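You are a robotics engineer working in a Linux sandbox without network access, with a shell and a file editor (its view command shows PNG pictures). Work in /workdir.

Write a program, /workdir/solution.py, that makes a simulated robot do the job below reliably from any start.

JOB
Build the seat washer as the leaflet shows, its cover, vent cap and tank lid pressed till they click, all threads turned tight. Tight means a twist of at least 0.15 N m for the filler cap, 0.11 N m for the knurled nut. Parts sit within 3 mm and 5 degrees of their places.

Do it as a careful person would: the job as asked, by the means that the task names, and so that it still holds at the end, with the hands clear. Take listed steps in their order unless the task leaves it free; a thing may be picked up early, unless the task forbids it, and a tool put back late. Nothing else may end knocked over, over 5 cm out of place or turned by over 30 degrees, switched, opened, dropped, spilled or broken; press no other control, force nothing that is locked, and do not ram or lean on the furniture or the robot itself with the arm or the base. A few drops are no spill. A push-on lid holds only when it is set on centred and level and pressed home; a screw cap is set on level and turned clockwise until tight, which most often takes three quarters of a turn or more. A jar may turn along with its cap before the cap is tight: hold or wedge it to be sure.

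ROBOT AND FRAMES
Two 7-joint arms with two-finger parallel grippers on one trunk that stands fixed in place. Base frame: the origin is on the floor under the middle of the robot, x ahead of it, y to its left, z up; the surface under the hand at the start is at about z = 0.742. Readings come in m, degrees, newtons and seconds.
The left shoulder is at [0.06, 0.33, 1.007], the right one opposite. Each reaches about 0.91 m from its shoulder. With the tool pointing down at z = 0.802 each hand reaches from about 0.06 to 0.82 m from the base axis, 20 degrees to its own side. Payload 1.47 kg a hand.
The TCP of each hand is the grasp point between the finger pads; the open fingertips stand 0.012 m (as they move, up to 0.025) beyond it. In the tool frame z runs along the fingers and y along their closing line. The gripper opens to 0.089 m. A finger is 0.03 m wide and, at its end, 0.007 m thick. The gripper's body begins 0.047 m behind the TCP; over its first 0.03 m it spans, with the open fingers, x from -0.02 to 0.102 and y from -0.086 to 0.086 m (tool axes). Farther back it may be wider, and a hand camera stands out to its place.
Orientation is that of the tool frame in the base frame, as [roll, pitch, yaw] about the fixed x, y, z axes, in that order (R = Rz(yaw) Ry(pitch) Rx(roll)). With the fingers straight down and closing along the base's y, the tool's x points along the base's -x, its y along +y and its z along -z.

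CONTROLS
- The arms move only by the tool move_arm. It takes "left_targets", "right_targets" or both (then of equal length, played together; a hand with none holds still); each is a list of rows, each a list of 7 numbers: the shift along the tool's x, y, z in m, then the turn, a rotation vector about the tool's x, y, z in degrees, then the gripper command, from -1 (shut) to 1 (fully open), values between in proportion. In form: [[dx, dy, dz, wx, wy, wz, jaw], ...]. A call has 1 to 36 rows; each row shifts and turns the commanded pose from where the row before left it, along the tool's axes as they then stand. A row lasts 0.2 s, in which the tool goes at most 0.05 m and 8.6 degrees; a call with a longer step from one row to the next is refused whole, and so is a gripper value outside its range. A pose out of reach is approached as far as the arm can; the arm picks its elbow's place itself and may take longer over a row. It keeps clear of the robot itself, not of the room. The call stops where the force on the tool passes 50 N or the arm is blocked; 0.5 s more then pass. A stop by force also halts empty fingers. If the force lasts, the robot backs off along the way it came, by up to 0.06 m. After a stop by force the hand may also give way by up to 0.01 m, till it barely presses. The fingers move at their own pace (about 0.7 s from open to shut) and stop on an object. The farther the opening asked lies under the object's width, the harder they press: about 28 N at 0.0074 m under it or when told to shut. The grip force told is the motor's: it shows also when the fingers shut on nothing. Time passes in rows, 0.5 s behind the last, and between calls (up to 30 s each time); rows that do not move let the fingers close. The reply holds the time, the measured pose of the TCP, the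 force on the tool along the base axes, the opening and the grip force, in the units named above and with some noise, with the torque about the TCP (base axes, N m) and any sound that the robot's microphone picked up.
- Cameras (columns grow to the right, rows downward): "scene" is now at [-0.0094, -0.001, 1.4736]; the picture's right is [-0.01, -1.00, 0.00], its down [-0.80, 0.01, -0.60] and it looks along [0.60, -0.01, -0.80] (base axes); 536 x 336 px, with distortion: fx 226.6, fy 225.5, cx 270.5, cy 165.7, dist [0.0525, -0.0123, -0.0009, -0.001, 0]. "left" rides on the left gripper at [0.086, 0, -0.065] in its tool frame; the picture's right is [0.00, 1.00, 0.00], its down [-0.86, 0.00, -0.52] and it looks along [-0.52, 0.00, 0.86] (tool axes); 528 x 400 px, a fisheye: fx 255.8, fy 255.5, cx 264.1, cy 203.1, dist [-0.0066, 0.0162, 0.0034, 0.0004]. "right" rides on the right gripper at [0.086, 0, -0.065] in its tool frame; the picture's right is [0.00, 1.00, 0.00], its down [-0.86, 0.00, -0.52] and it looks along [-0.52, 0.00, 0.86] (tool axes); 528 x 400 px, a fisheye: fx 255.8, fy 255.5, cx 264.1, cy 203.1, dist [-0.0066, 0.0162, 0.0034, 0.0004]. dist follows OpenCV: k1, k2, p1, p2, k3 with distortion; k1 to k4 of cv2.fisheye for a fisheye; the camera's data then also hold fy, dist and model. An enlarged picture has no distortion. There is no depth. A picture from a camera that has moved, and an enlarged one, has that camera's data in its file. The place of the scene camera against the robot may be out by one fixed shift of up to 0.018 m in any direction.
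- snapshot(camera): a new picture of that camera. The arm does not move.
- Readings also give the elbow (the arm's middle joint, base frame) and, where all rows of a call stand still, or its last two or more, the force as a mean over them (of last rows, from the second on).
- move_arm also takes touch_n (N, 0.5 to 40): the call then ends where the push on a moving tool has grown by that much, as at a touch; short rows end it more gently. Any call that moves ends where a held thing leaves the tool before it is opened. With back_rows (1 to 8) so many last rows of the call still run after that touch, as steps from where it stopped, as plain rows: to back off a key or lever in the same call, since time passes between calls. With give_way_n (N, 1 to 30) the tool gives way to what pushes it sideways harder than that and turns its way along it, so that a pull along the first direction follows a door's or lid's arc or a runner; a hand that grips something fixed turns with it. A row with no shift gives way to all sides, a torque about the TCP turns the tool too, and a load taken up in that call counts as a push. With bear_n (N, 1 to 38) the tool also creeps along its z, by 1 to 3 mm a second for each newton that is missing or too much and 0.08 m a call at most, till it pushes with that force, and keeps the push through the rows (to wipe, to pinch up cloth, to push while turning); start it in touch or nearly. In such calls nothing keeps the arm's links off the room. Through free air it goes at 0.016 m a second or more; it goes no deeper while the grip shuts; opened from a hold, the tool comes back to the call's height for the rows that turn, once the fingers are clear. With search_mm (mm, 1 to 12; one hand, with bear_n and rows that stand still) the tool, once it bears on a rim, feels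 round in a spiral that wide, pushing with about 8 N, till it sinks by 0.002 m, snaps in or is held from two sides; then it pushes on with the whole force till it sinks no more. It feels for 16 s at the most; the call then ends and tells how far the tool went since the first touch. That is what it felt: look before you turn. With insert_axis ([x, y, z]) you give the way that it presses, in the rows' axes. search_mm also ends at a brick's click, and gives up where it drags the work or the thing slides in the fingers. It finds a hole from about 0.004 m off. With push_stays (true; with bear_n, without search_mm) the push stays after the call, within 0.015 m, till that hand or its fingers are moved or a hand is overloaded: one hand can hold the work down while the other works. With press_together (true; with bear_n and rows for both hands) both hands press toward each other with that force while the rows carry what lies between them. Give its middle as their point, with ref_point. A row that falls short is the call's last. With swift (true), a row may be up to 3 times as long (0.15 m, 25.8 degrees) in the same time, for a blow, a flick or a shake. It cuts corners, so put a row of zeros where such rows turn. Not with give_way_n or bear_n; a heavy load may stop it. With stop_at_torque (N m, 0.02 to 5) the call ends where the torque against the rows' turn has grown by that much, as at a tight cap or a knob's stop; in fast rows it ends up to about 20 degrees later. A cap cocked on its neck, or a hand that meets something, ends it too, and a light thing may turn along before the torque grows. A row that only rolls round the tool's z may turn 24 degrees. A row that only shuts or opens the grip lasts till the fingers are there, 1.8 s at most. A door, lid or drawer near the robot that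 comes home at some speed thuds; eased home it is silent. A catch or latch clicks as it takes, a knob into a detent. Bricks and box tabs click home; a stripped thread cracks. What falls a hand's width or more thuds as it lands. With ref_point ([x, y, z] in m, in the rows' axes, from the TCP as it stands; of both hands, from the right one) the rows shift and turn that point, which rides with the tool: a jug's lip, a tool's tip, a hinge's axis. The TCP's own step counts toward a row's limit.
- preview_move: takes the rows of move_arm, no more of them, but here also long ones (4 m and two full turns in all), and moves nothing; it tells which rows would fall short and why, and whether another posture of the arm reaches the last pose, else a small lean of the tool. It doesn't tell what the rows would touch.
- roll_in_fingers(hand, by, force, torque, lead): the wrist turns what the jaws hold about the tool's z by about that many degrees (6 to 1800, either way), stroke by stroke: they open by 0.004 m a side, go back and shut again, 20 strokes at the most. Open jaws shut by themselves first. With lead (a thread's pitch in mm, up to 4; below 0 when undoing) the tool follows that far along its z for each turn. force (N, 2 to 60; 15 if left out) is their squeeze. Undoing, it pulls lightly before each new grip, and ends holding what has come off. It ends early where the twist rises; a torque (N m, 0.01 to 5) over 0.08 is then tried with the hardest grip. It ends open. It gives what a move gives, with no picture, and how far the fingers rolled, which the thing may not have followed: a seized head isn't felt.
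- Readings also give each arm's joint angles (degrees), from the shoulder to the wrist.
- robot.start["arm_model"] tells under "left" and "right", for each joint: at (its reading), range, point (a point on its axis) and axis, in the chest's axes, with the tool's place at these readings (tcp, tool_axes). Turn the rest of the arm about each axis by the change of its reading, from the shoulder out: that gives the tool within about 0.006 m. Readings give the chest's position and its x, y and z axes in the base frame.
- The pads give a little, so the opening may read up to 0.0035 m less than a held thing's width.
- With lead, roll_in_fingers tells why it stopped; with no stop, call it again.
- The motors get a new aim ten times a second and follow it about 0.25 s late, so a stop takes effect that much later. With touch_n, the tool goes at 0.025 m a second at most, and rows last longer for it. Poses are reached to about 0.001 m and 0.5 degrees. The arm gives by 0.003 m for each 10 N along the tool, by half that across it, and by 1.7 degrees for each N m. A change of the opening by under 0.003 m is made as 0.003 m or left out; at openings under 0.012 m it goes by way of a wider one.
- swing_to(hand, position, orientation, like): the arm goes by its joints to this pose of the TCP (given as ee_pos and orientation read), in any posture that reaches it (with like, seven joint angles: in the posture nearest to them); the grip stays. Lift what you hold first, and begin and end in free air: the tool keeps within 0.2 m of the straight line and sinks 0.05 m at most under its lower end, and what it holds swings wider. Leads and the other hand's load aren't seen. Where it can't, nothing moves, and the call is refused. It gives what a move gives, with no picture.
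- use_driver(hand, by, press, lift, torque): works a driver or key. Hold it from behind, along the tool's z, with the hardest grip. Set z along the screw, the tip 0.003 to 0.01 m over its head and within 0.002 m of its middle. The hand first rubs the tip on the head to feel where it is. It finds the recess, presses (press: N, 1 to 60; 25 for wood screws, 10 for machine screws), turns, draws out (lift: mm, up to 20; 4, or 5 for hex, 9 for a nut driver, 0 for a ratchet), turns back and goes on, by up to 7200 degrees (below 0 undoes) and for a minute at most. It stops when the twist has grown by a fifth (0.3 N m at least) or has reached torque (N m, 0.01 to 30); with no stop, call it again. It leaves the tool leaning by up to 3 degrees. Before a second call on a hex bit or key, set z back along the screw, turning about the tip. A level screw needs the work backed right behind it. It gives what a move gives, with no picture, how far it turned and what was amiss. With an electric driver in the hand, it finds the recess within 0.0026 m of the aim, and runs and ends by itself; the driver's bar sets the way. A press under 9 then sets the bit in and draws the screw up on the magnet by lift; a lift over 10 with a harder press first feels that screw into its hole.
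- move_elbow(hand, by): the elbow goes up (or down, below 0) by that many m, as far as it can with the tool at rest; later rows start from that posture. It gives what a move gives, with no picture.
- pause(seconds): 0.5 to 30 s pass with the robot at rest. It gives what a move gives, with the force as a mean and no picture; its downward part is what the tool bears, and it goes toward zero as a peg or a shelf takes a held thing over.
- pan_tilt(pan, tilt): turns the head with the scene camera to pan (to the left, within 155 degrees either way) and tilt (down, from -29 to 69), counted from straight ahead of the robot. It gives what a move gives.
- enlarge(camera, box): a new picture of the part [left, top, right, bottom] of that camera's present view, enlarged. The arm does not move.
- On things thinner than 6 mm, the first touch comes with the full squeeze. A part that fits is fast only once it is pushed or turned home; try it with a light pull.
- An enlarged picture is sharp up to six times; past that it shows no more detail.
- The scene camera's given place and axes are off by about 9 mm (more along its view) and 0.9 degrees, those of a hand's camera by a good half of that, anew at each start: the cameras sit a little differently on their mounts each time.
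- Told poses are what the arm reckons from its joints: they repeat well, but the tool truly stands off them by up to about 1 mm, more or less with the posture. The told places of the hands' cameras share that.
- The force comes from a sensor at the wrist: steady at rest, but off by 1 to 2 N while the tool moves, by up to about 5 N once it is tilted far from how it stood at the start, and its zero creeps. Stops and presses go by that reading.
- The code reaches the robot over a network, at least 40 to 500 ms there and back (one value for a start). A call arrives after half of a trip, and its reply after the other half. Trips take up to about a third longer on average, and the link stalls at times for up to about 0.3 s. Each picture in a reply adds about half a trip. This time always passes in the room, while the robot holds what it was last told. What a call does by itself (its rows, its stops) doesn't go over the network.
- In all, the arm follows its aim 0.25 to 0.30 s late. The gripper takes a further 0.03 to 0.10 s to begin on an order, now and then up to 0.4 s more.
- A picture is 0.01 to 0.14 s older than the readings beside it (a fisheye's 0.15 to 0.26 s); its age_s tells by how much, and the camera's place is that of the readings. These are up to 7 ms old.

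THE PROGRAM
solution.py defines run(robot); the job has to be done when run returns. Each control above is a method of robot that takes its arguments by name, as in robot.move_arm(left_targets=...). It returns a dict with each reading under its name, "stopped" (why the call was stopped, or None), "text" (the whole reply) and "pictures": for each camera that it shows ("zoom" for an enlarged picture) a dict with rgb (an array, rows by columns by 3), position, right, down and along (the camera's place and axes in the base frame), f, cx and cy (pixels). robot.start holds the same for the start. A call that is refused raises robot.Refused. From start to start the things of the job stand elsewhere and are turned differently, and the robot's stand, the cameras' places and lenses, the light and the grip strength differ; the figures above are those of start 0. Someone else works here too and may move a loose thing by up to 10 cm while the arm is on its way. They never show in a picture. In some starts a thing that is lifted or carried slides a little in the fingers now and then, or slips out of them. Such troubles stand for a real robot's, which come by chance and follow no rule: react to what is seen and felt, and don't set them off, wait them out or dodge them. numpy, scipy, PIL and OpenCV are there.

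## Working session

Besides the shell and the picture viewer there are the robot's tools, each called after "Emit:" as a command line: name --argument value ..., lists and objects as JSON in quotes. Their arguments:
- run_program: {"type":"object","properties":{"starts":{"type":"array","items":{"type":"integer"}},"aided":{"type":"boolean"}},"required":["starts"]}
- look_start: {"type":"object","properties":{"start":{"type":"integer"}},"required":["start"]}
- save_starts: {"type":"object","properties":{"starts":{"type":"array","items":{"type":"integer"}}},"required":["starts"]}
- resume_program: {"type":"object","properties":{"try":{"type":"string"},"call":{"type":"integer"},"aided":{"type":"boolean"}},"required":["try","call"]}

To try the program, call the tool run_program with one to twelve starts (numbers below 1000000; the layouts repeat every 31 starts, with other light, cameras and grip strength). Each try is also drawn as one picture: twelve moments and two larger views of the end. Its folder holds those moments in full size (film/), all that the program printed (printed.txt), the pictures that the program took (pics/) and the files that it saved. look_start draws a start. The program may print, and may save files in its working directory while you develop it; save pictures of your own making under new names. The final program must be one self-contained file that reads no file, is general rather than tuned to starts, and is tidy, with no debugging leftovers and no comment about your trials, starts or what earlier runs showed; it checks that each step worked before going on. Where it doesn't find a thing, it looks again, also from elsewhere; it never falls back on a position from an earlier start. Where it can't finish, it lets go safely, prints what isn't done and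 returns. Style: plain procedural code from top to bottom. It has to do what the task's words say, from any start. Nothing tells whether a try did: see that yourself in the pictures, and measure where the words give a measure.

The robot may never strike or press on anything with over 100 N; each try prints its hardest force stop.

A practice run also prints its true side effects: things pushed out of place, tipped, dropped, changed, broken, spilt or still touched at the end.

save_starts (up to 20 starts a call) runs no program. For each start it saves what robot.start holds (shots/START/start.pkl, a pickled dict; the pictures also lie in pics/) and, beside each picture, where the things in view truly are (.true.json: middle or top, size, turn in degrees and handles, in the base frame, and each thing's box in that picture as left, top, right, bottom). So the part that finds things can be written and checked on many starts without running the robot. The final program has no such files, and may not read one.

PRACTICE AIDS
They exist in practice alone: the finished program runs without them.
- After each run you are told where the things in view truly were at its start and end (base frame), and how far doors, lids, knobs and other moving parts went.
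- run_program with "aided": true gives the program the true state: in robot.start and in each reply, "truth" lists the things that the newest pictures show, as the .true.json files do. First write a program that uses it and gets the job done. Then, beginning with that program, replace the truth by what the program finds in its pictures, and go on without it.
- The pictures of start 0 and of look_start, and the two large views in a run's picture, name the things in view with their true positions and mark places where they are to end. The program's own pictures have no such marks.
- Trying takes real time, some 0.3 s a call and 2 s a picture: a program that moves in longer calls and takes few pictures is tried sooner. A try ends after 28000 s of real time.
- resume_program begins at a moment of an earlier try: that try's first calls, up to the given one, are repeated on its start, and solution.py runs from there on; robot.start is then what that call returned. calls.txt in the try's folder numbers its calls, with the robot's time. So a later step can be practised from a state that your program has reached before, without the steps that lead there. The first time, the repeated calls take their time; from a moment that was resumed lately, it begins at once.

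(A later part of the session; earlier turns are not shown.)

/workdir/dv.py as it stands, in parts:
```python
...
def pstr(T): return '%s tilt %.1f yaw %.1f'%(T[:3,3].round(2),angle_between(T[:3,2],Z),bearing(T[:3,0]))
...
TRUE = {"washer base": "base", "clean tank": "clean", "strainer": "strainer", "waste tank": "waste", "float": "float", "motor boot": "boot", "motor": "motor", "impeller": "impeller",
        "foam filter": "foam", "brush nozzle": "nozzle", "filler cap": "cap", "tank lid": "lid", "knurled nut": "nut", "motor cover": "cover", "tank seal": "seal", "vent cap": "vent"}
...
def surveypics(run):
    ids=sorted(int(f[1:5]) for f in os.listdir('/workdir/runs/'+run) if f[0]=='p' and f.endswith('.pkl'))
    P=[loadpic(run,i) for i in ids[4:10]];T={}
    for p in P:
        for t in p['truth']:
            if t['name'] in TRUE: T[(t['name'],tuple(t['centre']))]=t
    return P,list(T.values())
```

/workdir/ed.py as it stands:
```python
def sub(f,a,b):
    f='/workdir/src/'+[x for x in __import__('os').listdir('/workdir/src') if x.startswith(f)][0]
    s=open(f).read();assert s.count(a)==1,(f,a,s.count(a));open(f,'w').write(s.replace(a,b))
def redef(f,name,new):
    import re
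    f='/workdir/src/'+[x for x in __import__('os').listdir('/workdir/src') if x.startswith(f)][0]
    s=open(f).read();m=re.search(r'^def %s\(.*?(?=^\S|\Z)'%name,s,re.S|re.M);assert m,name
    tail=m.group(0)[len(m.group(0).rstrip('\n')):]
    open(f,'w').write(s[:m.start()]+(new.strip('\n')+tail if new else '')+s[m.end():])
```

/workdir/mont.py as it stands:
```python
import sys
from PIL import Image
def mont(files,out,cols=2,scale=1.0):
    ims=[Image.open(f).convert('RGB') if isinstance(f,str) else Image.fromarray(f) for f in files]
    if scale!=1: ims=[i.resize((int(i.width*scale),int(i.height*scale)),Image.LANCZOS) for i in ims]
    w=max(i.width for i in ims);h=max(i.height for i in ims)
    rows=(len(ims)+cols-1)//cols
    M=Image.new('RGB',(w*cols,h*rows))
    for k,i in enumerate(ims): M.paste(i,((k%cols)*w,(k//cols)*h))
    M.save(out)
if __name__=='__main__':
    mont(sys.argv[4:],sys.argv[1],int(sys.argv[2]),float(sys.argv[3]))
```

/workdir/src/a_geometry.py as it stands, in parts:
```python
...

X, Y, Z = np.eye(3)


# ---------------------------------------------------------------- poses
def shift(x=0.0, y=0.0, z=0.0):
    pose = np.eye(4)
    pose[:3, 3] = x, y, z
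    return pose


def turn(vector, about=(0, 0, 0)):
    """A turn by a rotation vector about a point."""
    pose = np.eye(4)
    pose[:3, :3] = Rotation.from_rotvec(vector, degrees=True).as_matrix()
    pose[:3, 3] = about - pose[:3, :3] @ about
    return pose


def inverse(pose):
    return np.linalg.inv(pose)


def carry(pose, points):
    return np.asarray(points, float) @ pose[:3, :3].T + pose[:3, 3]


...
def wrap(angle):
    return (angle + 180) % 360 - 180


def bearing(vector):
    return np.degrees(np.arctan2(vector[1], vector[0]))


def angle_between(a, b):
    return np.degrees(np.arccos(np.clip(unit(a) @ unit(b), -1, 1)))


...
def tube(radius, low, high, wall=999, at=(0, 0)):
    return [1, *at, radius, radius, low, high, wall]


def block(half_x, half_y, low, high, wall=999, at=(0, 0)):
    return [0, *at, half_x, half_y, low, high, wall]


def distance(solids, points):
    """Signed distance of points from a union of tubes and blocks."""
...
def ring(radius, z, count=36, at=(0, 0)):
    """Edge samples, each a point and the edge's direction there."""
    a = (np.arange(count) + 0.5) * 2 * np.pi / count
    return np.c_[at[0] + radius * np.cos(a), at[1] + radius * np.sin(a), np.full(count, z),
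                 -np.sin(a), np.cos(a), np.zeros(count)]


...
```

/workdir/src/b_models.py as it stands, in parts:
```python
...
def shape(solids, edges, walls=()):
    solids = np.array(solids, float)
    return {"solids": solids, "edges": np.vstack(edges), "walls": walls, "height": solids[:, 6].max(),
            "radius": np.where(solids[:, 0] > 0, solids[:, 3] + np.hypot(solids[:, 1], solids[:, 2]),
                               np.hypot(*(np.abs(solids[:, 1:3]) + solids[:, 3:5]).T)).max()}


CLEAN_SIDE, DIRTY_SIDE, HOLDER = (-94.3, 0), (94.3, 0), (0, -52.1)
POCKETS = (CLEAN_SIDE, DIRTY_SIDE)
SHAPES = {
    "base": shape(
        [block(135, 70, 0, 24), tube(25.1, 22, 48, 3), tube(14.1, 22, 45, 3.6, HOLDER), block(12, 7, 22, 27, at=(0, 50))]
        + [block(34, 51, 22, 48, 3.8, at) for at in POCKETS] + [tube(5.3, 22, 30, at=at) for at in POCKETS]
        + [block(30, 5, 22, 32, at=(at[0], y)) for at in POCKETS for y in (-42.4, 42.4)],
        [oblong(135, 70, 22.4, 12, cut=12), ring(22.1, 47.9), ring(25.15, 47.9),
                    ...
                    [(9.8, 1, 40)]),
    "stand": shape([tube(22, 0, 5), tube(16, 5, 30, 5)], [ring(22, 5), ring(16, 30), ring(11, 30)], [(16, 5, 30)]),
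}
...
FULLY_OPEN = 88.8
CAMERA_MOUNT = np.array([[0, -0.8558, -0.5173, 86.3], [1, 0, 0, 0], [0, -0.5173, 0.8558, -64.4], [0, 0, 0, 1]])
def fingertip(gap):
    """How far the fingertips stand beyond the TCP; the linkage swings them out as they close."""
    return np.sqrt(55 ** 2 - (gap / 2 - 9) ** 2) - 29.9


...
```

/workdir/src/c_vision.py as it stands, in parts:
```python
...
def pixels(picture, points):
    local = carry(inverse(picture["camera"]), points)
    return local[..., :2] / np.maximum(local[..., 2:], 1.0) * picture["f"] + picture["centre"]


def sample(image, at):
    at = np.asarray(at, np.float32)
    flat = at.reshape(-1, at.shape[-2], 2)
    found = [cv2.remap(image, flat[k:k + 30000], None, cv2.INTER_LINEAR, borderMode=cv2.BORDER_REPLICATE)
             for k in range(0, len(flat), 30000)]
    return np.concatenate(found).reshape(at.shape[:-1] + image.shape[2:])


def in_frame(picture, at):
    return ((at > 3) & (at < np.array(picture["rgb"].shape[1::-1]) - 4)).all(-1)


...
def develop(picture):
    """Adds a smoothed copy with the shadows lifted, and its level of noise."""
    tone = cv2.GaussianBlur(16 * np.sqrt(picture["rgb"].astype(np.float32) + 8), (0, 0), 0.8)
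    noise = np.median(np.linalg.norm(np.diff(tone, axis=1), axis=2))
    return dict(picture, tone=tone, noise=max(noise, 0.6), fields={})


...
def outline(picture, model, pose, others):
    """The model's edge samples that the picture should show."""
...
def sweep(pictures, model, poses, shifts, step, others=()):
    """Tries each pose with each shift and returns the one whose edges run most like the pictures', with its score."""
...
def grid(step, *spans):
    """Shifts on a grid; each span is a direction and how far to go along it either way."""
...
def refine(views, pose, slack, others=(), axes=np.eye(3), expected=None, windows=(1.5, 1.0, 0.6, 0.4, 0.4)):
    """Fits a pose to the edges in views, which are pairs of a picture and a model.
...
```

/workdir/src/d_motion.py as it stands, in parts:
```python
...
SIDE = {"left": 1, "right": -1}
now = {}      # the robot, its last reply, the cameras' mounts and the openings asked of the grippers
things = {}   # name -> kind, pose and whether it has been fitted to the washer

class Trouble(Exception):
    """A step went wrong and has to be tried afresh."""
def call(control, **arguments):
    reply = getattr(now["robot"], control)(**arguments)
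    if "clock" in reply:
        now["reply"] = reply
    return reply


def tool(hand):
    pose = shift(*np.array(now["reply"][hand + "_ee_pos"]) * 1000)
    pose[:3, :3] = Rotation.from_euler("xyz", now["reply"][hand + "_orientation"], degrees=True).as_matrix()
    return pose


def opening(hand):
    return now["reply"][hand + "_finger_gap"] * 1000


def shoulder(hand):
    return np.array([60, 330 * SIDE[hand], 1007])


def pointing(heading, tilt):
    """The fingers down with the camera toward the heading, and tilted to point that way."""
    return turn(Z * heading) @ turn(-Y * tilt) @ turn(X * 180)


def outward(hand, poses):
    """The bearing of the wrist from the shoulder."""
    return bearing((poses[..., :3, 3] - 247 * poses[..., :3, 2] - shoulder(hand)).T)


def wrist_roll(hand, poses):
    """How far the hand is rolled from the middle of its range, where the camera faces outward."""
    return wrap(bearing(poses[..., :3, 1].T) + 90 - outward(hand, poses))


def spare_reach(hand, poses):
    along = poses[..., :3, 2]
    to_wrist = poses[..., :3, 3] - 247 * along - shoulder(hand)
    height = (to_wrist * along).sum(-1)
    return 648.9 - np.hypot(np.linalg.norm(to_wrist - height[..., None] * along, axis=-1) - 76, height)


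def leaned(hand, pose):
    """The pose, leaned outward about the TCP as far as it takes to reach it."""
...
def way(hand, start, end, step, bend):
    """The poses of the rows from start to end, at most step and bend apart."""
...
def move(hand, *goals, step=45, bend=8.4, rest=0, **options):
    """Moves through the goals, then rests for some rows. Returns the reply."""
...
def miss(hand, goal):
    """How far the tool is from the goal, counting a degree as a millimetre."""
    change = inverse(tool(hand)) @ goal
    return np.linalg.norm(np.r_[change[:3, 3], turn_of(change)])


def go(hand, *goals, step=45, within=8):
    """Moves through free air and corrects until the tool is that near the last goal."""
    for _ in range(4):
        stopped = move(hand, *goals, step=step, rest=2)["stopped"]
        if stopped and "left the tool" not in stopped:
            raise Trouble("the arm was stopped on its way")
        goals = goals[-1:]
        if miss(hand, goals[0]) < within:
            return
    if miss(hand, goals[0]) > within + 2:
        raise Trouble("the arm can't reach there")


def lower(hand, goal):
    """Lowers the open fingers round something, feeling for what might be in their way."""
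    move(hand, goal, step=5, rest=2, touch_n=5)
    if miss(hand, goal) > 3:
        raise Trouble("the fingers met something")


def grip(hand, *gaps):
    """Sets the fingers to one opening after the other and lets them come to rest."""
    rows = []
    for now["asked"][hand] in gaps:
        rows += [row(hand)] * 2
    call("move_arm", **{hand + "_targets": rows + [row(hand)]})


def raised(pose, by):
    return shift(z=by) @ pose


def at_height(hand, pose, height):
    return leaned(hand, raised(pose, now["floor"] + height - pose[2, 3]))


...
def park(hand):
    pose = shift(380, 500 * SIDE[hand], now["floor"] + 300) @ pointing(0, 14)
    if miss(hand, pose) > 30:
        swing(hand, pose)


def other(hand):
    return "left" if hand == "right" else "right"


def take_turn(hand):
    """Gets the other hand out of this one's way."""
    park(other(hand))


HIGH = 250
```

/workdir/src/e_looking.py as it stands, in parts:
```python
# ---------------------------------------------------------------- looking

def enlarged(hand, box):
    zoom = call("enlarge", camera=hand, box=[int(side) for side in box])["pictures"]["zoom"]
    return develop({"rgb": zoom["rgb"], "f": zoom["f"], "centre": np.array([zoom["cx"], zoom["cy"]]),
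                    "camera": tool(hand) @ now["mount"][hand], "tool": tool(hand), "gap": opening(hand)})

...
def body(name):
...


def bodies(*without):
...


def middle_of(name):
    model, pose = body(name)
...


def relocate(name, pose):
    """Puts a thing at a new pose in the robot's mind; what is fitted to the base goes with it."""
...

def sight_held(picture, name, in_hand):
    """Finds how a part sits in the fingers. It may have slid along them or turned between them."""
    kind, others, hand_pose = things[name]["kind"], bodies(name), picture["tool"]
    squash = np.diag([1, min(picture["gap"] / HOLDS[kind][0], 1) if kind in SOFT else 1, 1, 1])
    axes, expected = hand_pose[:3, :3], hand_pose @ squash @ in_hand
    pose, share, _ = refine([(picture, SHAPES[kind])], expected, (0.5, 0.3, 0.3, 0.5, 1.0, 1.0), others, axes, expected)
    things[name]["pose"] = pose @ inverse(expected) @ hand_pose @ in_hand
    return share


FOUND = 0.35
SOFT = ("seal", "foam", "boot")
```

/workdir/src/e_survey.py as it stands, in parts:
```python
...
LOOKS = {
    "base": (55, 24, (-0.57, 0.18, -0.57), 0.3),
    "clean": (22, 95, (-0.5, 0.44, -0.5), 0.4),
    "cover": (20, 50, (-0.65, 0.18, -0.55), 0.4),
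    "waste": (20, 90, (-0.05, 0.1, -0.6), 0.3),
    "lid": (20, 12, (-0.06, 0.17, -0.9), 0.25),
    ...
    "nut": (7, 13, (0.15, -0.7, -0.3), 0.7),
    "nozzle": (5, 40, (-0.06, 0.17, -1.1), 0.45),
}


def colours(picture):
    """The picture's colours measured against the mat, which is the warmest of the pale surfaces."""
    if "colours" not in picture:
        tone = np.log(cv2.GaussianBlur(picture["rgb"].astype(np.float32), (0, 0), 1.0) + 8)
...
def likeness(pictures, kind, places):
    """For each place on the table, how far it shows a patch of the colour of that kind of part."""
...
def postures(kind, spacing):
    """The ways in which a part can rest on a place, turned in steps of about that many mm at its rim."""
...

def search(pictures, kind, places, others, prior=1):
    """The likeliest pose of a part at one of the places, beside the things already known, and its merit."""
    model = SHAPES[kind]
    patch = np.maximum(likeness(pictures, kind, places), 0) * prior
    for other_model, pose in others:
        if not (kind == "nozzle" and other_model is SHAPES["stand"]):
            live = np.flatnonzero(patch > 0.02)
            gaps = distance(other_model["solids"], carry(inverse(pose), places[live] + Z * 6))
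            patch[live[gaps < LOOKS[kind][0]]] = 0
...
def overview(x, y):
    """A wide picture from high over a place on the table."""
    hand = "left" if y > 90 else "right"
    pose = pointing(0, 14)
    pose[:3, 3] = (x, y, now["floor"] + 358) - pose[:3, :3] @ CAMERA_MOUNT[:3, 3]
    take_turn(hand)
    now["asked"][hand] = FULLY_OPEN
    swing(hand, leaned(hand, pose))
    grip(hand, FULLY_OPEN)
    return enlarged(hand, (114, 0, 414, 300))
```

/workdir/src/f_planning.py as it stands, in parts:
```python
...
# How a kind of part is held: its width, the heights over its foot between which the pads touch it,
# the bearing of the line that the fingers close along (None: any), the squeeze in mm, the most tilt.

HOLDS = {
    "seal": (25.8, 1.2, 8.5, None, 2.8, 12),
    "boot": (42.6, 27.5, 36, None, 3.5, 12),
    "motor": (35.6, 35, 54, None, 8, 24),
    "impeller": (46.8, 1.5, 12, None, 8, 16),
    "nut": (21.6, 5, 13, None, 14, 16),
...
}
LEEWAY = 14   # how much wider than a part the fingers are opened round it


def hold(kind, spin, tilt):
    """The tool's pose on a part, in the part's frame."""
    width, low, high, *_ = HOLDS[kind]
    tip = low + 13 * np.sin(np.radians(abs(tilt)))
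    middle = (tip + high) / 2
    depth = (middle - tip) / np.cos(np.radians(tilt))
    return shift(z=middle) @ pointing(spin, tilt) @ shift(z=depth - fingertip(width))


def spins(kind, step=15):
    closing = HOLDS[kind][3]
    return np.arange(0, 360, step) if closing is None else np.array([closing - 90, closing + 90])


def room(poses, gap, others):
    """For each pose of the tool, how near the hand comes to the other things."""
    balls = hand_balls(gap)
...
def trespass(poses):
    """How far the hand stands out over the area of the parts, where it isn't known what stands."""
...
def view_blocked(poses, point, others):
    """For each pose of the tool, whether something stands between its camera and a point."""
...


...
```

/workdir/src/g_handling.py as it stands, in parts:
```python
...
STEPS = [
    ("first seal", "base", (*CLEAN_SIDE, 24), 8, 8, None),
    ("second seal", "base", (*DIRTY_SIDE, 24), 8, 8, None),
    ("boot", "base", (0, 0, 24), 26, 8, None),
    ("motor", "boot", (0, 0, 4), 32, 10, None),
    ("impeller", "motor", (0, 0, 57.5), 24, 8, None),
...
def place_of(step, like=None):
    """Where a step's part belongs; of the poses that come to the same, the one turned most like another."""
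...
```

```bash
cd /workdir && sed -i 's/now\["floor"\]/FLOOR/g' src/*.py && python3 - <<'E'
exec(open('/workdir/ed.py').read())
sub('a_g','X, Y, Z = np.eye(3)\n','X, Y, Z = np.eye(3)\nFLOOR = 742   # the height of the table\n')
sub('b_m','shape([tube(22, 0, 5), tube(16, 5, 30, 5)], [ring(22, 5), ring(16, 30), ring(11, 30)], [(16, 5, 30)])','shape([tube(22.2, 0, 5), tube(15, 5, 26.5, 4.5)], [ring(22.2, 4.7), ring(15, 26.4), ring(10.5, 26.4)],\n                   [(15, 6, 26)])')
sub('d_m','''now = {}      # the robot, its last reply, the cameras' mounts and the openings asked of the grippers
''','''HIGH = 250    # the height over the table at which an empty hand travels
now = {}      # the robot, its last reply, the cameras' mounts, the openings asked for, what is held and was heard
''')
sub('d_m','''    park(other(hand))


HIGH = 250
''','''    park(other(hand))
''')
sub('d_m','''        now["reply"] = reply
''','''        now["reply"] = reply
    now["heard"] += str(reply.get("heard") or "")
''')
redef('d_m','go','''
def go(hand, *goals, step=45, within=8):
    """Moves through free air and corrects until the tool is that near the last goal."""
    for _ in range(4):
        stopped = move(hand, *goals, step=step, rest=2)["stopped"]
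        if now["held"] and not holding(*now["held"][:2]):
            raise Trouble("it slipped out of the fingers")
        if stopped and "left the tool" not in stopped:
            raise Trouble("the arm was stopped on its way")
        if not stopped:
            goals = goals[-1:]
            if miss(hand, goals[0]) < within:
                return
    if miss(hand, goals[-1]) > within + 2:
        raise Trouble("the arm can't reach there")
''')
redef('d_m','lower','''
def lower(hand, goal):
    """Lowers the open fingers round something, feeling for what might be in their way."""
    move(hand, goal, step=5, rest=2, touch_n=5)
    if miss(hand, goal) > 3:
        raise Trouble("the fingers met something")


def holding(name, hand):
    return abs(opening(hand) + 2 - HOLDS[things[name]["kind"]][0]) < 5 and now["reply"][hand + "_grasp_force"] > 0.5
''')
redef('d_m','swing','''
def withdraw(hand):
    """Takes the empty hand straight up to where it can travel."""
    if tool(hand)[2, 3] < FLOOR + HIGH - 10:
        go(hand, leaned(hand, raised(tool(hand), 60)), at_height(hand, tool(hand), max(HIGH, tool(hand)[2, 3] - FLOOR + 60)))


def swing(hand, pose):
    """Swings the empty hand, high over the table, to a pose with the elbow up."""
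    withdraw(hand)
    like = [-SIDE[hand] * outward(hand, pose), -10, 0, 100, 0, 60, SIDE[hand] * wrist_roll(hand, pose)]
    orientation = Rotation.from_matrix(pose[:3, :3]).as_euler("xyz", degrees=True)
    try:
        call("swing_to", hand=hand, position=(pose[:3, 3] / 1000).tolist(), orientation=orientation.tolist(),
             like=[float(angle) for angle in like])
    except now["robot"].Refused:
        go(hand, pose)
''')
redef('e_l','enlarged','''
def enlarged(hand, box, rows=None):
    zoom = call("enlarge", camera=hand, box=[int(side) for side in box])["pictures"]["zoom"]
    return develop({"rgb": zoom["rgb"][:rows], "f": zoom["f"], "centre": np.array([zoom["cx"], zoom["cy"]]),
                    "camera": tool(hand) @ now["mount"][hand], "tool": tool(hand), "gap": opening(hand)})


def wide(hand):
    """A wide picture of what lies beyond the fingers."""
    return enlarged(hand, (114, 0, 414, 300), 436)
''')
sub('e_l','''# ---------------------------------------------------------------- looking
''','''# ---------------------------------------------------------------- looking

FOUND = 0.35                      # the share of a model's edges that a close look has to show
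SOFT = ("seal", "foam", "boot")   # the kinds that give in the fingers

''')
sub('e_l','''

FOUND = 0.35
SOFT = ("seal", "foam", "boot")
''','')
redef('e_l','sight_held','''
def sight_held(picture, name, in_hand):
    """Finds how a part sits in the fingers; it may have slid along them or turned between them."""
    kind, others, hand_pose = things[name]["kind"], bodies(name), picture["tool"]
    squash = np.diag([1, min(picture["gap"] / HOLDS[kind][0], 1) if kind in SOFT else 1, 1, 1])
    views, axes, expected = [(picture, SHAPES[kind])], hand_pose[:3, :3], hand_pose @ squash @ in_hand
    pose, share, _ = refine(views, expected, (0.6, 0.3, 0.5, 0.5, 1, 1), others, axes, expected)
    pad = carry(hand_pose, Z * (fingertip(picture["gap"]) - 8))
    poses = [turn(axes[:, 1] * pitch, pad) @ expected for pitch in range(-24, 25, 4)]
    _, slid = sweep([picture], SHAPES[kind], poses, grid(1, (axes[:, 0], 12), (axes[:, 2], 14)), 1, others)
    slid, slid_share, _ = refine(views, slid, (3, 0.3, 3, 0.5, 4, 1), others, axes)
    if slid_share > share + 0.08:
        pose, share = slid, slid_share
    things[name]["pose"] = hand_pose @ inverse(squash) @ inverse(hand_pose) @ pose
    things[name]["pose"][:3, :3] = Rotation.from_matrix(things[name]["pose"][:3, :3]).as_matrix()
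    return share
''')
s=open('/workdir/src/e_survey.py').read()
s=s[:s.index('def search(')]+'''def beyond_area(points):
    low, high = now["area"]
    return np.linalg.norm(np.maximum(np.maximum(low - points[..., :2], points[..., :2] - high), 0), axis=-1)


def search(pictures, kind, places, others):
    """The likeliest pose of a part at one of the places, beside the things already known, and its merit."""
    model = SHAPES[kind]
    patch = np.maximum(likeness(pictures, kind, places), 0) * np.exp(-(beyond_area(places) / 110) ** 2)
    for other_model, pose in others:
        if not (kind == "nozzle" and other_model is SHAPES["stand"]):
            live = np.flatnonzero(patch > 0.02)
            gaps = distance(other_model["solids"], carry(inverse(pose), places[live] + Z * 6))
            patch[live[gaps < LOOKS[kind][0]]] = 0
    size = model["height"] / 2 if kind == "cover" else model["radius"]
    step, reach = max(2, size / 30), min(5 + size / 4, 25)
    shifts, rests = grid(step, (X, reach), (Y, reach)), postures(kind, 2.5 * step)
    best, least = (0, None), max(0.04, patch.max() / 5)
    for batch in range(8):
        guesses = []
        while patch.max() > least and len(guesses) < min(60 / len(rests), 3 + 4 * batch):
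            strength, place = patch.max(), places[patch.argmax()]
            for _ in range(3):
                near = np.linalg.norm(places - place, axis=1) < size + 4
                place = np.average(places[near], 0, patch[near] ** 2 + 1e-9)
            patch[near | (patch == strength)] = 0
            poses = [shift(*place) @ rest for rest in rests]
            guesses.append((sweep(pictures, model, poses, shifts, step, None)[0] * strength ** 0.3, strength, poses))
        for _, strength, poses in sorted(guesses, key=lambda guess: -guess[0])[:2]:
            _, pose = sweep(pictures, model, poses, shifts, step)
            pose, share, count = refine([(picture, model) for picture in pictures], pose, (5, 5, 2, 0.3, 0.3, 8), others,
                                        windows=(2 * step, 1.5 * step, 2, 1.5))
            best = max(best, (share * strength ** 0.3 * min(1, count / 60), pose), key=lambda found: found[0])
            if best[0] > SURE:
                return best
    return best


def kind_of(name):
    return name.split()[-1]


def find(name, pictures, places, least):
    """Searches the pictures for a loose thing and notes its pose if the match is good enough."""
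    others = [body(known) for known in things if known != name and not things[known]["fitted"]]
    merit, pose = search(pictures, kind_of(name), places, others)
    if merit > least:
        things.setdefault(name, {"kind": kind_of(name), "pose": pose, "fitted": False})
        relocate(name, pose)
    return merit > least


def places_round(name):
    return grid(5, (X, 140), (Y, 140)) + (*middle_of(name)[:2], FLOOR)


def overview(x, y):
    """A wide picture from high over a place on the table."""
    hand = "left" if y > 90 else "right"
    pose = pointing(0, 14)
    pose[:3, 3] = (np.clip(x, 440, 740), y, FLOOR + 358) - pose[:3, :3] @ CAMERA_MOUNT[:3, 3]
    take_turn(hand)
    swing(hand, leaned(hand, pose))
    grip(hand, FULLY_OPEN)
    return wide(hand)


def survey():
    """Finds everything on the table; for what is in doubt it looks again from other places."""
    names = [name for kind in LOOKS for name in (("first seal", "second seal") if kind == "seal" else (kind,))]
    now["area"], pictures = (TABLE[:, :2].min(0), TABLE[:, :2].max(0)), []
    for viewpoints, least in zip(VIEWPOINTS, (LIKELY, POSSIBLE)):
        if all(name in things or name == "stand" for name in names):
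            break
        pictures += [overview(*viewpoint) for viewpoint in viewpoints]
        for name in names:
            if name not in things and find(name, pictures, TABLE, POSSIBLE if name == "stand" else least) and len(things) > 9:
                middles = np.array([middle_of(known)[:2] for known in things])
                now["area"] = (middles.min(0) - 30, middles.max(0) + 30)
    if "base" not in things:
        raise Trouble("the base is nowhere to be seen")


def seek(name):
    """Looks for a thing that isn't where it was: first round that place, then all over the table."""
    pictures = []
    if name in things:
        x, y, _ = middle_of(name)
        for offset in ((20, 0), (-80, 90), (110, -90)):
            pictures.append(overview(x + offset[0], y + offset[1]))
            if find(name, pictures, places_round(name), SURE):
                return
    pictures += [overview(*viewpoint) for viewpoint in VIEWPOINTS[0]]
    if not find(name, pictures, TABLE, POSSIBLE):
        raise Trouble("it is nowhere to be seen")


def keep_track(picture):
    """Notes the new places of loose things that have been moved. Returns whether there are any."""
    moved = False
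    for name in [name for name in things if not things[name]["fitted"] and middle_of(name)[2] > 0]:
        model, pose = body(name)
        if in_frame(picture, pixels(picture, middle_of(name))) and len(outline(picture, model, pose, bodies(name))) > 40:
            _, pose = sweep([picture], model, [pose], grid(2, (X, 6), (Y, 6)), 2)
            share = refine([(picture, model)], pose, (3, 3, 2, 0.3, 0.3, 3), bodies(name), windows=(4, 2, 1.5))[1]
            before = middle_of(name)
            if share < 0.5 and find(name, [picture], places_round(name), max(share + 0.1, SURE)):
                moved |= np.linalg.norm(middle_of(name) - before) > 8
    return moved
'''
s=s.replace(" and middle_of(name)[2] > 0","")
s=s.replace('''    "nozzle": (5, 40, (-0.06, 0.17, -1.1), 0.45),
}
''','''    "nozzle": (5, 40, (-0.06, 0.17, -1.1), 0.45),
}
TABLE = grid(5, (X, 300), (Y, 500)) + (610, 0, FLOOR)   # the places that the hands can reach
VIEWPOINTS = ([(520, 220), (720, 220), (720, -40), (720, -300), (520, -300), (520, -40)],
              [(620, -400), (620, -170), (620, 80), (620, 340)])
POSSIBLE, LIKELY, SURE = 0.26, 0.34, 0.42               # merits of a match in wide pictures
''')
open('/workdir/src/e_survey.py','w').write(s)
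E
cat > t8.py <<'E'
exec(open('dv.py').read())
S=[int(a) for a in sys.argv[1:]] or range(12)
_search=search
def search(P,k,*a):
    m,pose=_search(P,k,*a);M[k]=min(M.get(k,1),m);return m,pose
for s in S:
    P,T=surveypics('026_start%d'%s);t0=time.time()
    P=[develop(dict(p,rgb=p['rgb'][:436])) for p in P];it=iter(P+P)
    overview=lambda *a:next(it)
    things.clear();out=[];M={};survey()
    for n,th in things.items():
            k=th['kind'];pose=th['pose']
            c=[t for t in T if TRUE[t['name']]==k]
            e=''
            if c:
                t=min(c,key=lambda t:np.linalg.norm(np.array(t['centre'])*1000-middle_of(n)));d=np.linalg.norm(np.array(t['centre'][:2])*1000-middle_of(n)[:2])
                if d>6:e+=' D%.0f'%d
                if k in('base','clean','waste','lid','nozzle'):
                    a=wrap(bearing(pose[:3,0])-t['yaw']) if k=='base' else wrap(2*(bearing(pose[:3,0])-t['yaw']))/2
                    if abs(a)>3.5:e+=' A%.0f'%a
                if k=='cover' and t['tilt']>45 and abs(wrap(bearing(pose[:3,2])-t['yaw']))>4:e+=' ax%.0f/%.0f'%(bearing(pose[:3,2]),t['yaw'])
            if e or M[k]<.43:out.append('%s:%.2f%s'%(k[:5],M[k],e))
    t1=time.time();mv=[keep_track(p) for p in P[2:4]]
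    print(s,'%.0fs'%(t1-t0),len(things),' '.join(out),mv,'%.0fs'%(time.time()-t1),flush=True)
    pickle.dump((things,now['area']),open('/tmp/found%d.pkl'%s,'wb'))
E
export OMP_NUM_THREADS=1 OPENBLAS_NUM_THREADS=1; (python3 t8.py 0 1 2 3 4 5 > /tmp/a.txt & python3 t8.py 6 7 8 9 10 11 > /tmp/b.txt; wait); cat /tmp/a.txt /tmp/b.txt
```

```text
0 21s 18 seal:0.38 seal:0.38 [False, False] 0s
1 20s 18 cap:0.33 [False, False] 0s
2 18s 18 cap:0.41 [False, False] 1s
3 20s 18 base:0.71 A180 cover:0.43 ax-13/166 [False, False] 1s
4 17s 18  [False, False] 0s
5 20s 18  [False, False] 0s
6 23s 18 cover:0.58 ax-91/179 [False, False] 0s
7 22s 18 strai:0.37 [False, False] 1s
8 20s 18 stand:0.27 [False, False] 0s
9 18s 18  [False, False] 0s
10 17s 18  [False, False] 0s
11 19s 18  [False, False] 0s
```

```bash
cd /workdir && python3 - <<'E'
exec(open('/workdir/ed.py').read())
sub('b_m','CLEAN_SIDE, DIRTY_SIDE, HOLDER = (-94.3, 0), (94.3, 0), (0, -52.1)','CLEAN_SIDE, DIRTY_SIDE, HOLDER, SWITCH = (-94.3, 0), (94.3, 0), (0, -52.1), (0, 50)')
sub('b_m','block(12, 7, 22, 27, at=(0, 50))]','block(14, 9, 22, 30, at=SWITCH)]')
redef('e_s','find','''
def redness(pictures, point):
    return sum(sample(colours(picture), pixels(picture, point[None]))[0, 0] for picture in pictures)


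def find(name, pictures, places, least):
    """Searches the pictures for a loose thing and notes its pose if the match is good enough."""
    others = [body(known) for known in things if known != name and not things[known]["fitted"]]
    merit, pose = search(pictures, kind_of(name), places, others)
    if merit <= least:
        return False
    if name == "base":   # its ends look alike: the red switch tells them apart, and later how it stood before
        pose = max(pose, pose @ turn(Z * 180), key=lambda way_round: way_round[:3, 0] @ things[name]["pose"][:3, 0]
                   if name in things else redness(pictures, carry(way_round, (*SWITCH, 28))))
    things.setdefault(name, {"kind": kind_of(name), "pose": pose, "fitted": False})
    relocate(name, pose)
    return True
''')
s=open('/workdir/src/f_planning.py').read()
s=s.replace('''the squeeze in mm, the most tilt.''','''the squeeze in mm.''')
import re
s=re.sub(r'(    "\w+": \(.*), \d+\),\n',r'\1),\n',s)
s=s.replace('"foam": (43.6, 9, 18, None, 3.5)','"foam": (43.6, 9, 18, None, 4.5)')
open('/workdir/src/f_planning.py','w').write(s)
redef('f_p','hold','''
def hold(kind, spin, tilt):
    """The tool's pose on a part, in the part's frame. A tilted pad is set off so that its low corner does the holding."""
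    width, low, high, *_ = HOLDS[kind]
    if abs(tilt) > 28:
        return shift(z=high - 17) @ pointing(spin, tilt) @ shift(z=min(14, width / 2 - 2) - fingertip(width))
    aside = np.clip(0.35 * tilt, -8, 8) * (high - low < 15)
    tip = low + (14 - abs(aside)) * np.sin(np.radians(abs(tilt)))
    middle = (tip + high) / 2
    depth = (middle - tip) / np.cos(np.radians(tilt))
    return shift(z=middle) @ pointing(spin, tilt) @ shift(aside, 0, depth - fingertip(width))


def lying(pose):
    return abs(pose[2, 2]) < 0.7
''')
redef('f_p','costs','''
def costs(hand, poses, gap, others, point, rise, ease):
    """How bad each pose of the tool is for working at a point, coming from rise above it; ease is the tilt that costs one."""
    reach = np.minimum(spare_reach(hand, poses), spare_reach(hand, raised(poses, rise)))
    roll, tilt = np.abs(wrist_roll(hand, poses)), np.degrees(np.arccos(np.clip(-poses[:, 2, 2], -1, 1)))
    live = (reach > 4) & (roll < 150) & (np.abs(poses[:, 2, 1]) < 0.2) & (tilt < 76)
    cost = np.where(live, (tilt / ease) ** 2 + (tilt > 2) + (roll / 90) ** 3 + 60 / np.maximum(reach, 1), np.inf)
    if live.any():
        poses = poses[live]
        free = np.min([room(raised(poses, by), gap, others) for by in (0, rise / 2, rise)], 0)
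        cost[live] += (np.where(free > 0.5, 60 / (np.maximum(free, 0) + 1), np.inf) + trespass(poses) / 5
                       + 6 * view_blocked(poses, point, others))
    return cost
''')
redef('f_p','plan','''
def plan(name, start, goal, rise):
    """Chooses how to take a part from start to goal: the cost, the hand, its hold, and the part's pose at the goal."""
    kind, others, best = things[name]["kind"], bodies(name), (np.inf, None, None, None)
    width, _, high, *_ = HOLDS[kind]
    tilts, ease = ((30, 45, 60, 75), 25) if lying(start) else ((0, 4, 8, 12, 16, 20, 24), 8.5)
    for tilt in [sign * tilt for tilt in tilts for sign in (1, -1) if tilt or sign > 0]:
        holds = np.array([hold(kind, spin, tilt) for spin in spins(kind)])
        for hand in SIDE:
            if (tilt / ease) ** 2 < best[0]:
                taking = costs(hand, start @ holds, width + LEEWAY + 4, others, carry(start, Z * high), 40, ease)
                if taking.min() < best[0]:
                    leaving = costs(hand, goal @ holds, width + 8, others, carry(goal, Z * rise), rise + 8, ease)
                    if taking.min() + leaving.min() < best[0]:
                        chosen = holds[taking.argmin()]
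                        best = (taking.min() + leaving.min(), hand, chosen, goal @ holds[leaving.argmin()] @ inverse(chosen))
    return best


def plan_relay(name, goal, rise):
    """Plans to set a part down on a free place from which it is easier to take to its goal."""
    kind, (low, high) = things[name]["kind"], now["area"]
    radius = SHAPES[kind]["radius"]
    places = grid(20, (X, 300), (Y, 500)) + (*(low + high) / 2, FLOOR)
    places = places[((places[:, :2] > low + 25 + radius) & (places[:, :2] < high - 25 - radius)).all(1)]
    free = np.min([distance(model["solids"], carry(inverse(pose), places + Z * 15)) for model, pose in bodies(name)], 0) - radius
    farthest = np.max([np.linalg.norm((places - shoulder(hand))[:, :2], axis=1) for hand in SIDE], 0)
    worth = np.where(free > 12, np.minimum(free, 50) - np.maximum(farthest - 660, 0) / 5, -np.inf)
    best = (np.inf, None, None, None)
    for _ in range(5):
        if np.isfinite(worth.max()) and best[0] > EASY:
            place = places[worth.argmax()]
            worth[np.linalg.norm(places - place, axis=1) < 50] = -np.inf
            for yaw in (0,) if HOLDS[kind][3] is None else (0, 45, 90, 135):
                stop = shift(*place) @ turn(Z * yaw)
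                there = plan(name, things[name]["pose"], stop, 20)
                if there[0] < best[0]:
                    cost = max(there[0], plan(name, stop, goal, rise)[0])
                    best = min(best, (cost, *there[1:]), key=lambda choice: choice[0])
    return best
''')
sub('f_p','LEEWAY = 14   # how much wider than a part the fingers are opened round it\n','LEEWAY = 14   # how much wider than a part the fingers are opened round it\nEASY = 36     # the cost up to which a plan is taken without looking for a better one\n')
E
cat > t10.py <<'E'
exec(open('dv.py').read())
S=[int(a) for a in sys.argv[1:]] or range(12)
for s in S:
    th,now['area']=pickle.load(open('/tmp/found%d.pkl'%s,'rb'));things.clear();things.update(th)
    if s==3: relocate('base',things['base']['pose']@turn(Z*180));things['cover']['pose']=things['cover']['pose']@turn(X*180,(0,0,52))
    out=[];t0=time.time()
    for st in STEPS:
        n=st[0];c,h,ch,g=plan(n,things[n]['pose'],place_of(st),st[3])
        d=lambda c,h,ch,g:'%.0f'%c+(h[0].upper()+'%.0f'%angle_between(ch[:3,2],-Z) if h else '')
        o=n.replace(' seal','')[:4]+':'+d(c,h,ch,g)
        if c>EASY:
            r=plan_relay(n,place_of(st),st[3]);o+='>'+d(*r)
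        if c>22:out.append(o)
        things[n].update(pose=place_of(st),fitted=True)
    print(s,'%.0fs'%(time.time()-t0),' '.join(out),flush=True)
E
export OMP_NUM_THREADS=1 OPENBLAS_NUM_THREADS=1; (python3 t10.py 0 1 2 3 4 5 > /tmp/a.txt & python3 t10.py 6 7 8 9 10 11 > /tmp/b.txt; wait); cat /tmp/a.txt /tmp/b.txt
```

```text
0 5s firs:25R0 seco:28R0 stra:28L0
1 6s firs:31L8 seco:39R12>26R0 boot:25L12 foam:24R8 clea:22L12 wast:inf>inf nozz:42R24>34R24
2 5s firs:37R8>26R4 seco:26R0 impe:28R16 cove:inf>inf
3 5s firs:50R12>30L12 seco:inf>inf nut:25R12 clea:30L20 cap:27L20 wast:22R12
4 3s firs:40L16>27L16 seco:32L12 stra:23L12 wast:22R12 nozz:29R12
5 10s firs:37L8>28L0 seco:41R12>37L12 nut:44L24>12L4 cove:28R75 wast:inf>inf lid:inf>inf nozz:24R12
6 3s firs:29L0 seco:29R8 cap:24L12 wast:28R16 nozz:inf>inf
7 4s firs:32R12 seco:33R0 cove:26L75 stra:23L12 cap:35L24 wast:28R12 nozz:29R16
8 5s firs:31L0 seco:26R0 floa:23R0
9 4s firs:25L0 seco:55L4>27L0 moto:25L8 impe:inf>inf stra:27L12 nozz:33R20
10 5s firs:26L0 seco:34L8 foam:28R0
11 7s firs:39L12>25L12 seco:30R0
```

```bash
cd /workdir && cat > t11.py <<'E'
exec(open('dv.py').read())
for s,n in ((1,'waste'),(2,'cover'),(3,'second seal'),(5,'waste'),(5,'lid'),(6,'nozzle'),(9,'impeller')):
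    th,now['area']=pickle.load(open('/tmp/found%d.pkl'%s,'rb'));things.clear();things.update(th)
    for st in STEPS:
        if st[0]==n:break
        things[st[0]].update(pose=place_of(st),fitted=True)
    k=things[n]['kind'];start=things[n]['pose'];goal=place_of(st);w=HOLDS[k][0]
    print(s,n,pstr(start),'axis',bearing(start[:3,2]).round(),'goal',pstr(goal),[np.linalg.norm((start[:3,3]-shoulder(h))[:2]).round() for h in SIDE])
    for h in SIDE:
        o=[]
        for tilt in ((-75,-60,-45,-30,30,45,60,75,90) if lying(start) else (-24,-12,0,12,24,28)):
            H=np.array([hold(k,sp,tilt) for sp in spins(k)]);r=spare_reach(h,start@H);j=r.argmax()
            o.append('%d: %.0f/%.0f r%.0f f%.0f'%(tilt,costs(h,start@H,w+18,bodies(n),start[:3,3],40,25).min(),costs(h,goal@H,w+8,bodies(n),goal[:3,3],40,25).min(),r[j],room(start@H,w+18,bodies(n))[j]))
        print('   ',h[0],' | '.join(o))
E
python3 t11.py
```

```text
1 waste [ 788.9  -287.05  736.15] tilt 1.3 yaw 168.2 axis 25.0 goal [ 694.33 -139.28  770.55] tilt 0.4 yaw -92.5 [np.float64(955.0), np.float64(730.0)]
    l -24: inf/19 r-190 f40 | -12: inf/inf r-212 f40 | 0: inf/inf r-236 f40 | 12: inf/inf r-212 f40 | 24: inf/15 r-190 f40 | 28: inf/10 r-184 f40
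    r -24: inf/inf r7 f40 | -12: inf/inf r-3 f40 | 0: inf/7 r-16 f40 | 12: inf/7 r-3 f40 | 24: inf/7 r7 f40 | 28: 23/7 r9 f40
2 cover [ 745.68 -334.03  770.05] tilt 90.1 yaw -124.6 axis 54.0 goal [645.08 -89.38 764.94] tilt 0.0 yaw -89.9 [np.float64(955.0), np.float64(686.0)]
    l -75: inf/28 r-62 f-62 | -60: inf/16 r-67 f-39 | -45: inf/12 r-95 f-41 | -30: inf/11 r-143 f-45 | 30: inf/15 r-143 f-45 | 45: inf/16 r-95 f-41 | 60: inf/19 r-67 f-39 | 75: inf/22 r-62 f-62 | 90: inf/inf r-61 f-17
    r -75: inf/26 r65 f-21 | -60: inf/14 r5 f-22 | -45: inf/11 r-63 f-27 | -30: inf/10 r-132 f-33 | 30: inf/14 r-132 f-33 | 45: inf/16 r-63 f-27 | 60: inf/19 r5 f-22 | 75: inf/22 r65 f-21 | 90: inf/inf r112 f-17
3 second seal [809.69 122.01 739.24] tilt 0.1 yaw -0.0 axis -125.0 goal [729.36 -56.54 763.33] tilt 0.1 yaw 84.9 [np.float64(778.0), np.float64(875.0)]
    l -24: inf/37 r41 f-24 | -12: inf/inf r-3 f-27 | 0: inf/inf r-53 f-1 | 12: inf/inf r-3 f-9 | 24: inf/29 r41 f-21 | 28: inf/26 r55 f-27
    r -24: inf/32 r-56 f-20 | -12: inf/28 r-100 f-8 | 0: inf/inf r-150 f-1 | 12: inf/24 r-100 f-8 | 24: inf/24 r-56 f-20 | 28: inf/24 r-42 f-25
5 waste [ 808.23 -368.42  737.49] tilt 0.4 yaw 2.8 axis -11.0 goal [ 780.64 -189.31  772.64] tilt 0.2 yaw -3.7 [np.float64(1024.0), np.float64(749.0)]
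    l -24: inf/inf r-232 f40 | -12: inf/inf r-266 f40 | 0: inf/inf r-303 f40 | 12: inf/inf r-266 f40 | 24: inf/inf r-232 f40 | 28: inf/inf r-222 f40
    r -24: inf/inf r-26 f40 | -12: inf/inf r-27 f40 | 0: inf/inf r-30 f40 | 12: inf/inf r-27 f40 | 24: inf/inf r-26 f40 | 28: inf/inf r-26 f40
5 lid [ 662.3  -385.06  737.37] tilt 0.6 yaw 10.8 axis 93.0 goal [ 780.78 -189.02  862.64] tilt 0.2 yaw -3.7 [np.float64(935.0), np.float64(605.0)]
    l -24: inf/inf r-127 f30 | -12: inf/inf r-165 f40 | 0: inf/inf r-208 f40 | 12: inf/inf r-165 f40 | 24: inf/inf r-127 f40 | 28: inf/inf r-114 f40
    r -24: 6/inf r140 f30 | -12: 5/inf r132 f40 | 0: 4/inf r120 f40 | 12: 9/inf r132 f40 | 24: 7/inf r140 f40 | 28: 6/inf r141 f40
6 nozzle [808.57 -86.83 739.74] tilt 0.7 yaw 1.6 axis 48.0 goal [623.57  75.95 764.  ] tilt 0.4 yaw -92.1 [np.float64(857.0), np.float64(787.0)]
    l -24: inf/inf r-86 f13 | -12: inf/23 r-109 f18 | 0: inf/21 r-135 f27 | 12: inf/14 r-109 f18 | 24: inf/12 r-86 f13 | 28: inf/12 r-79 f12
    r -24: inf/10 r-43 f40 | -12: inf/12 r-54 f37 | 0: inf/22 r-68 f27 | 12: inf/15 r-54 f37 | 24: inf/12 r-43 f40 | 28: inf/12 r-40 f40
9 impeller [812.21  12.57 741.76] tilt 0.1 yaw -0.0 axis -3.0 goal [682.41  58.34 826.16] tilt 0.2 yaw -88.3 [np.float64(816.0), np.float64(827.0)]
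    l -24: inf/9 r0 f-5 | -12: inf/8 r-43 f7 | 0: inf/6 r-92 f37 | 12: inf/6 r-43 f26 | 24: inf/7 r0 f18 | 28: 16/7 r14 f14
    r -24: inf/10 r-10 f-3 | -12: inf/12 r-53 f10 | 0: inf/inf r-102 f37 | 12: inf/7 r-53 f27 | 24: inf/7 r-10 f25 | 28: 25/7 r4 f22
```

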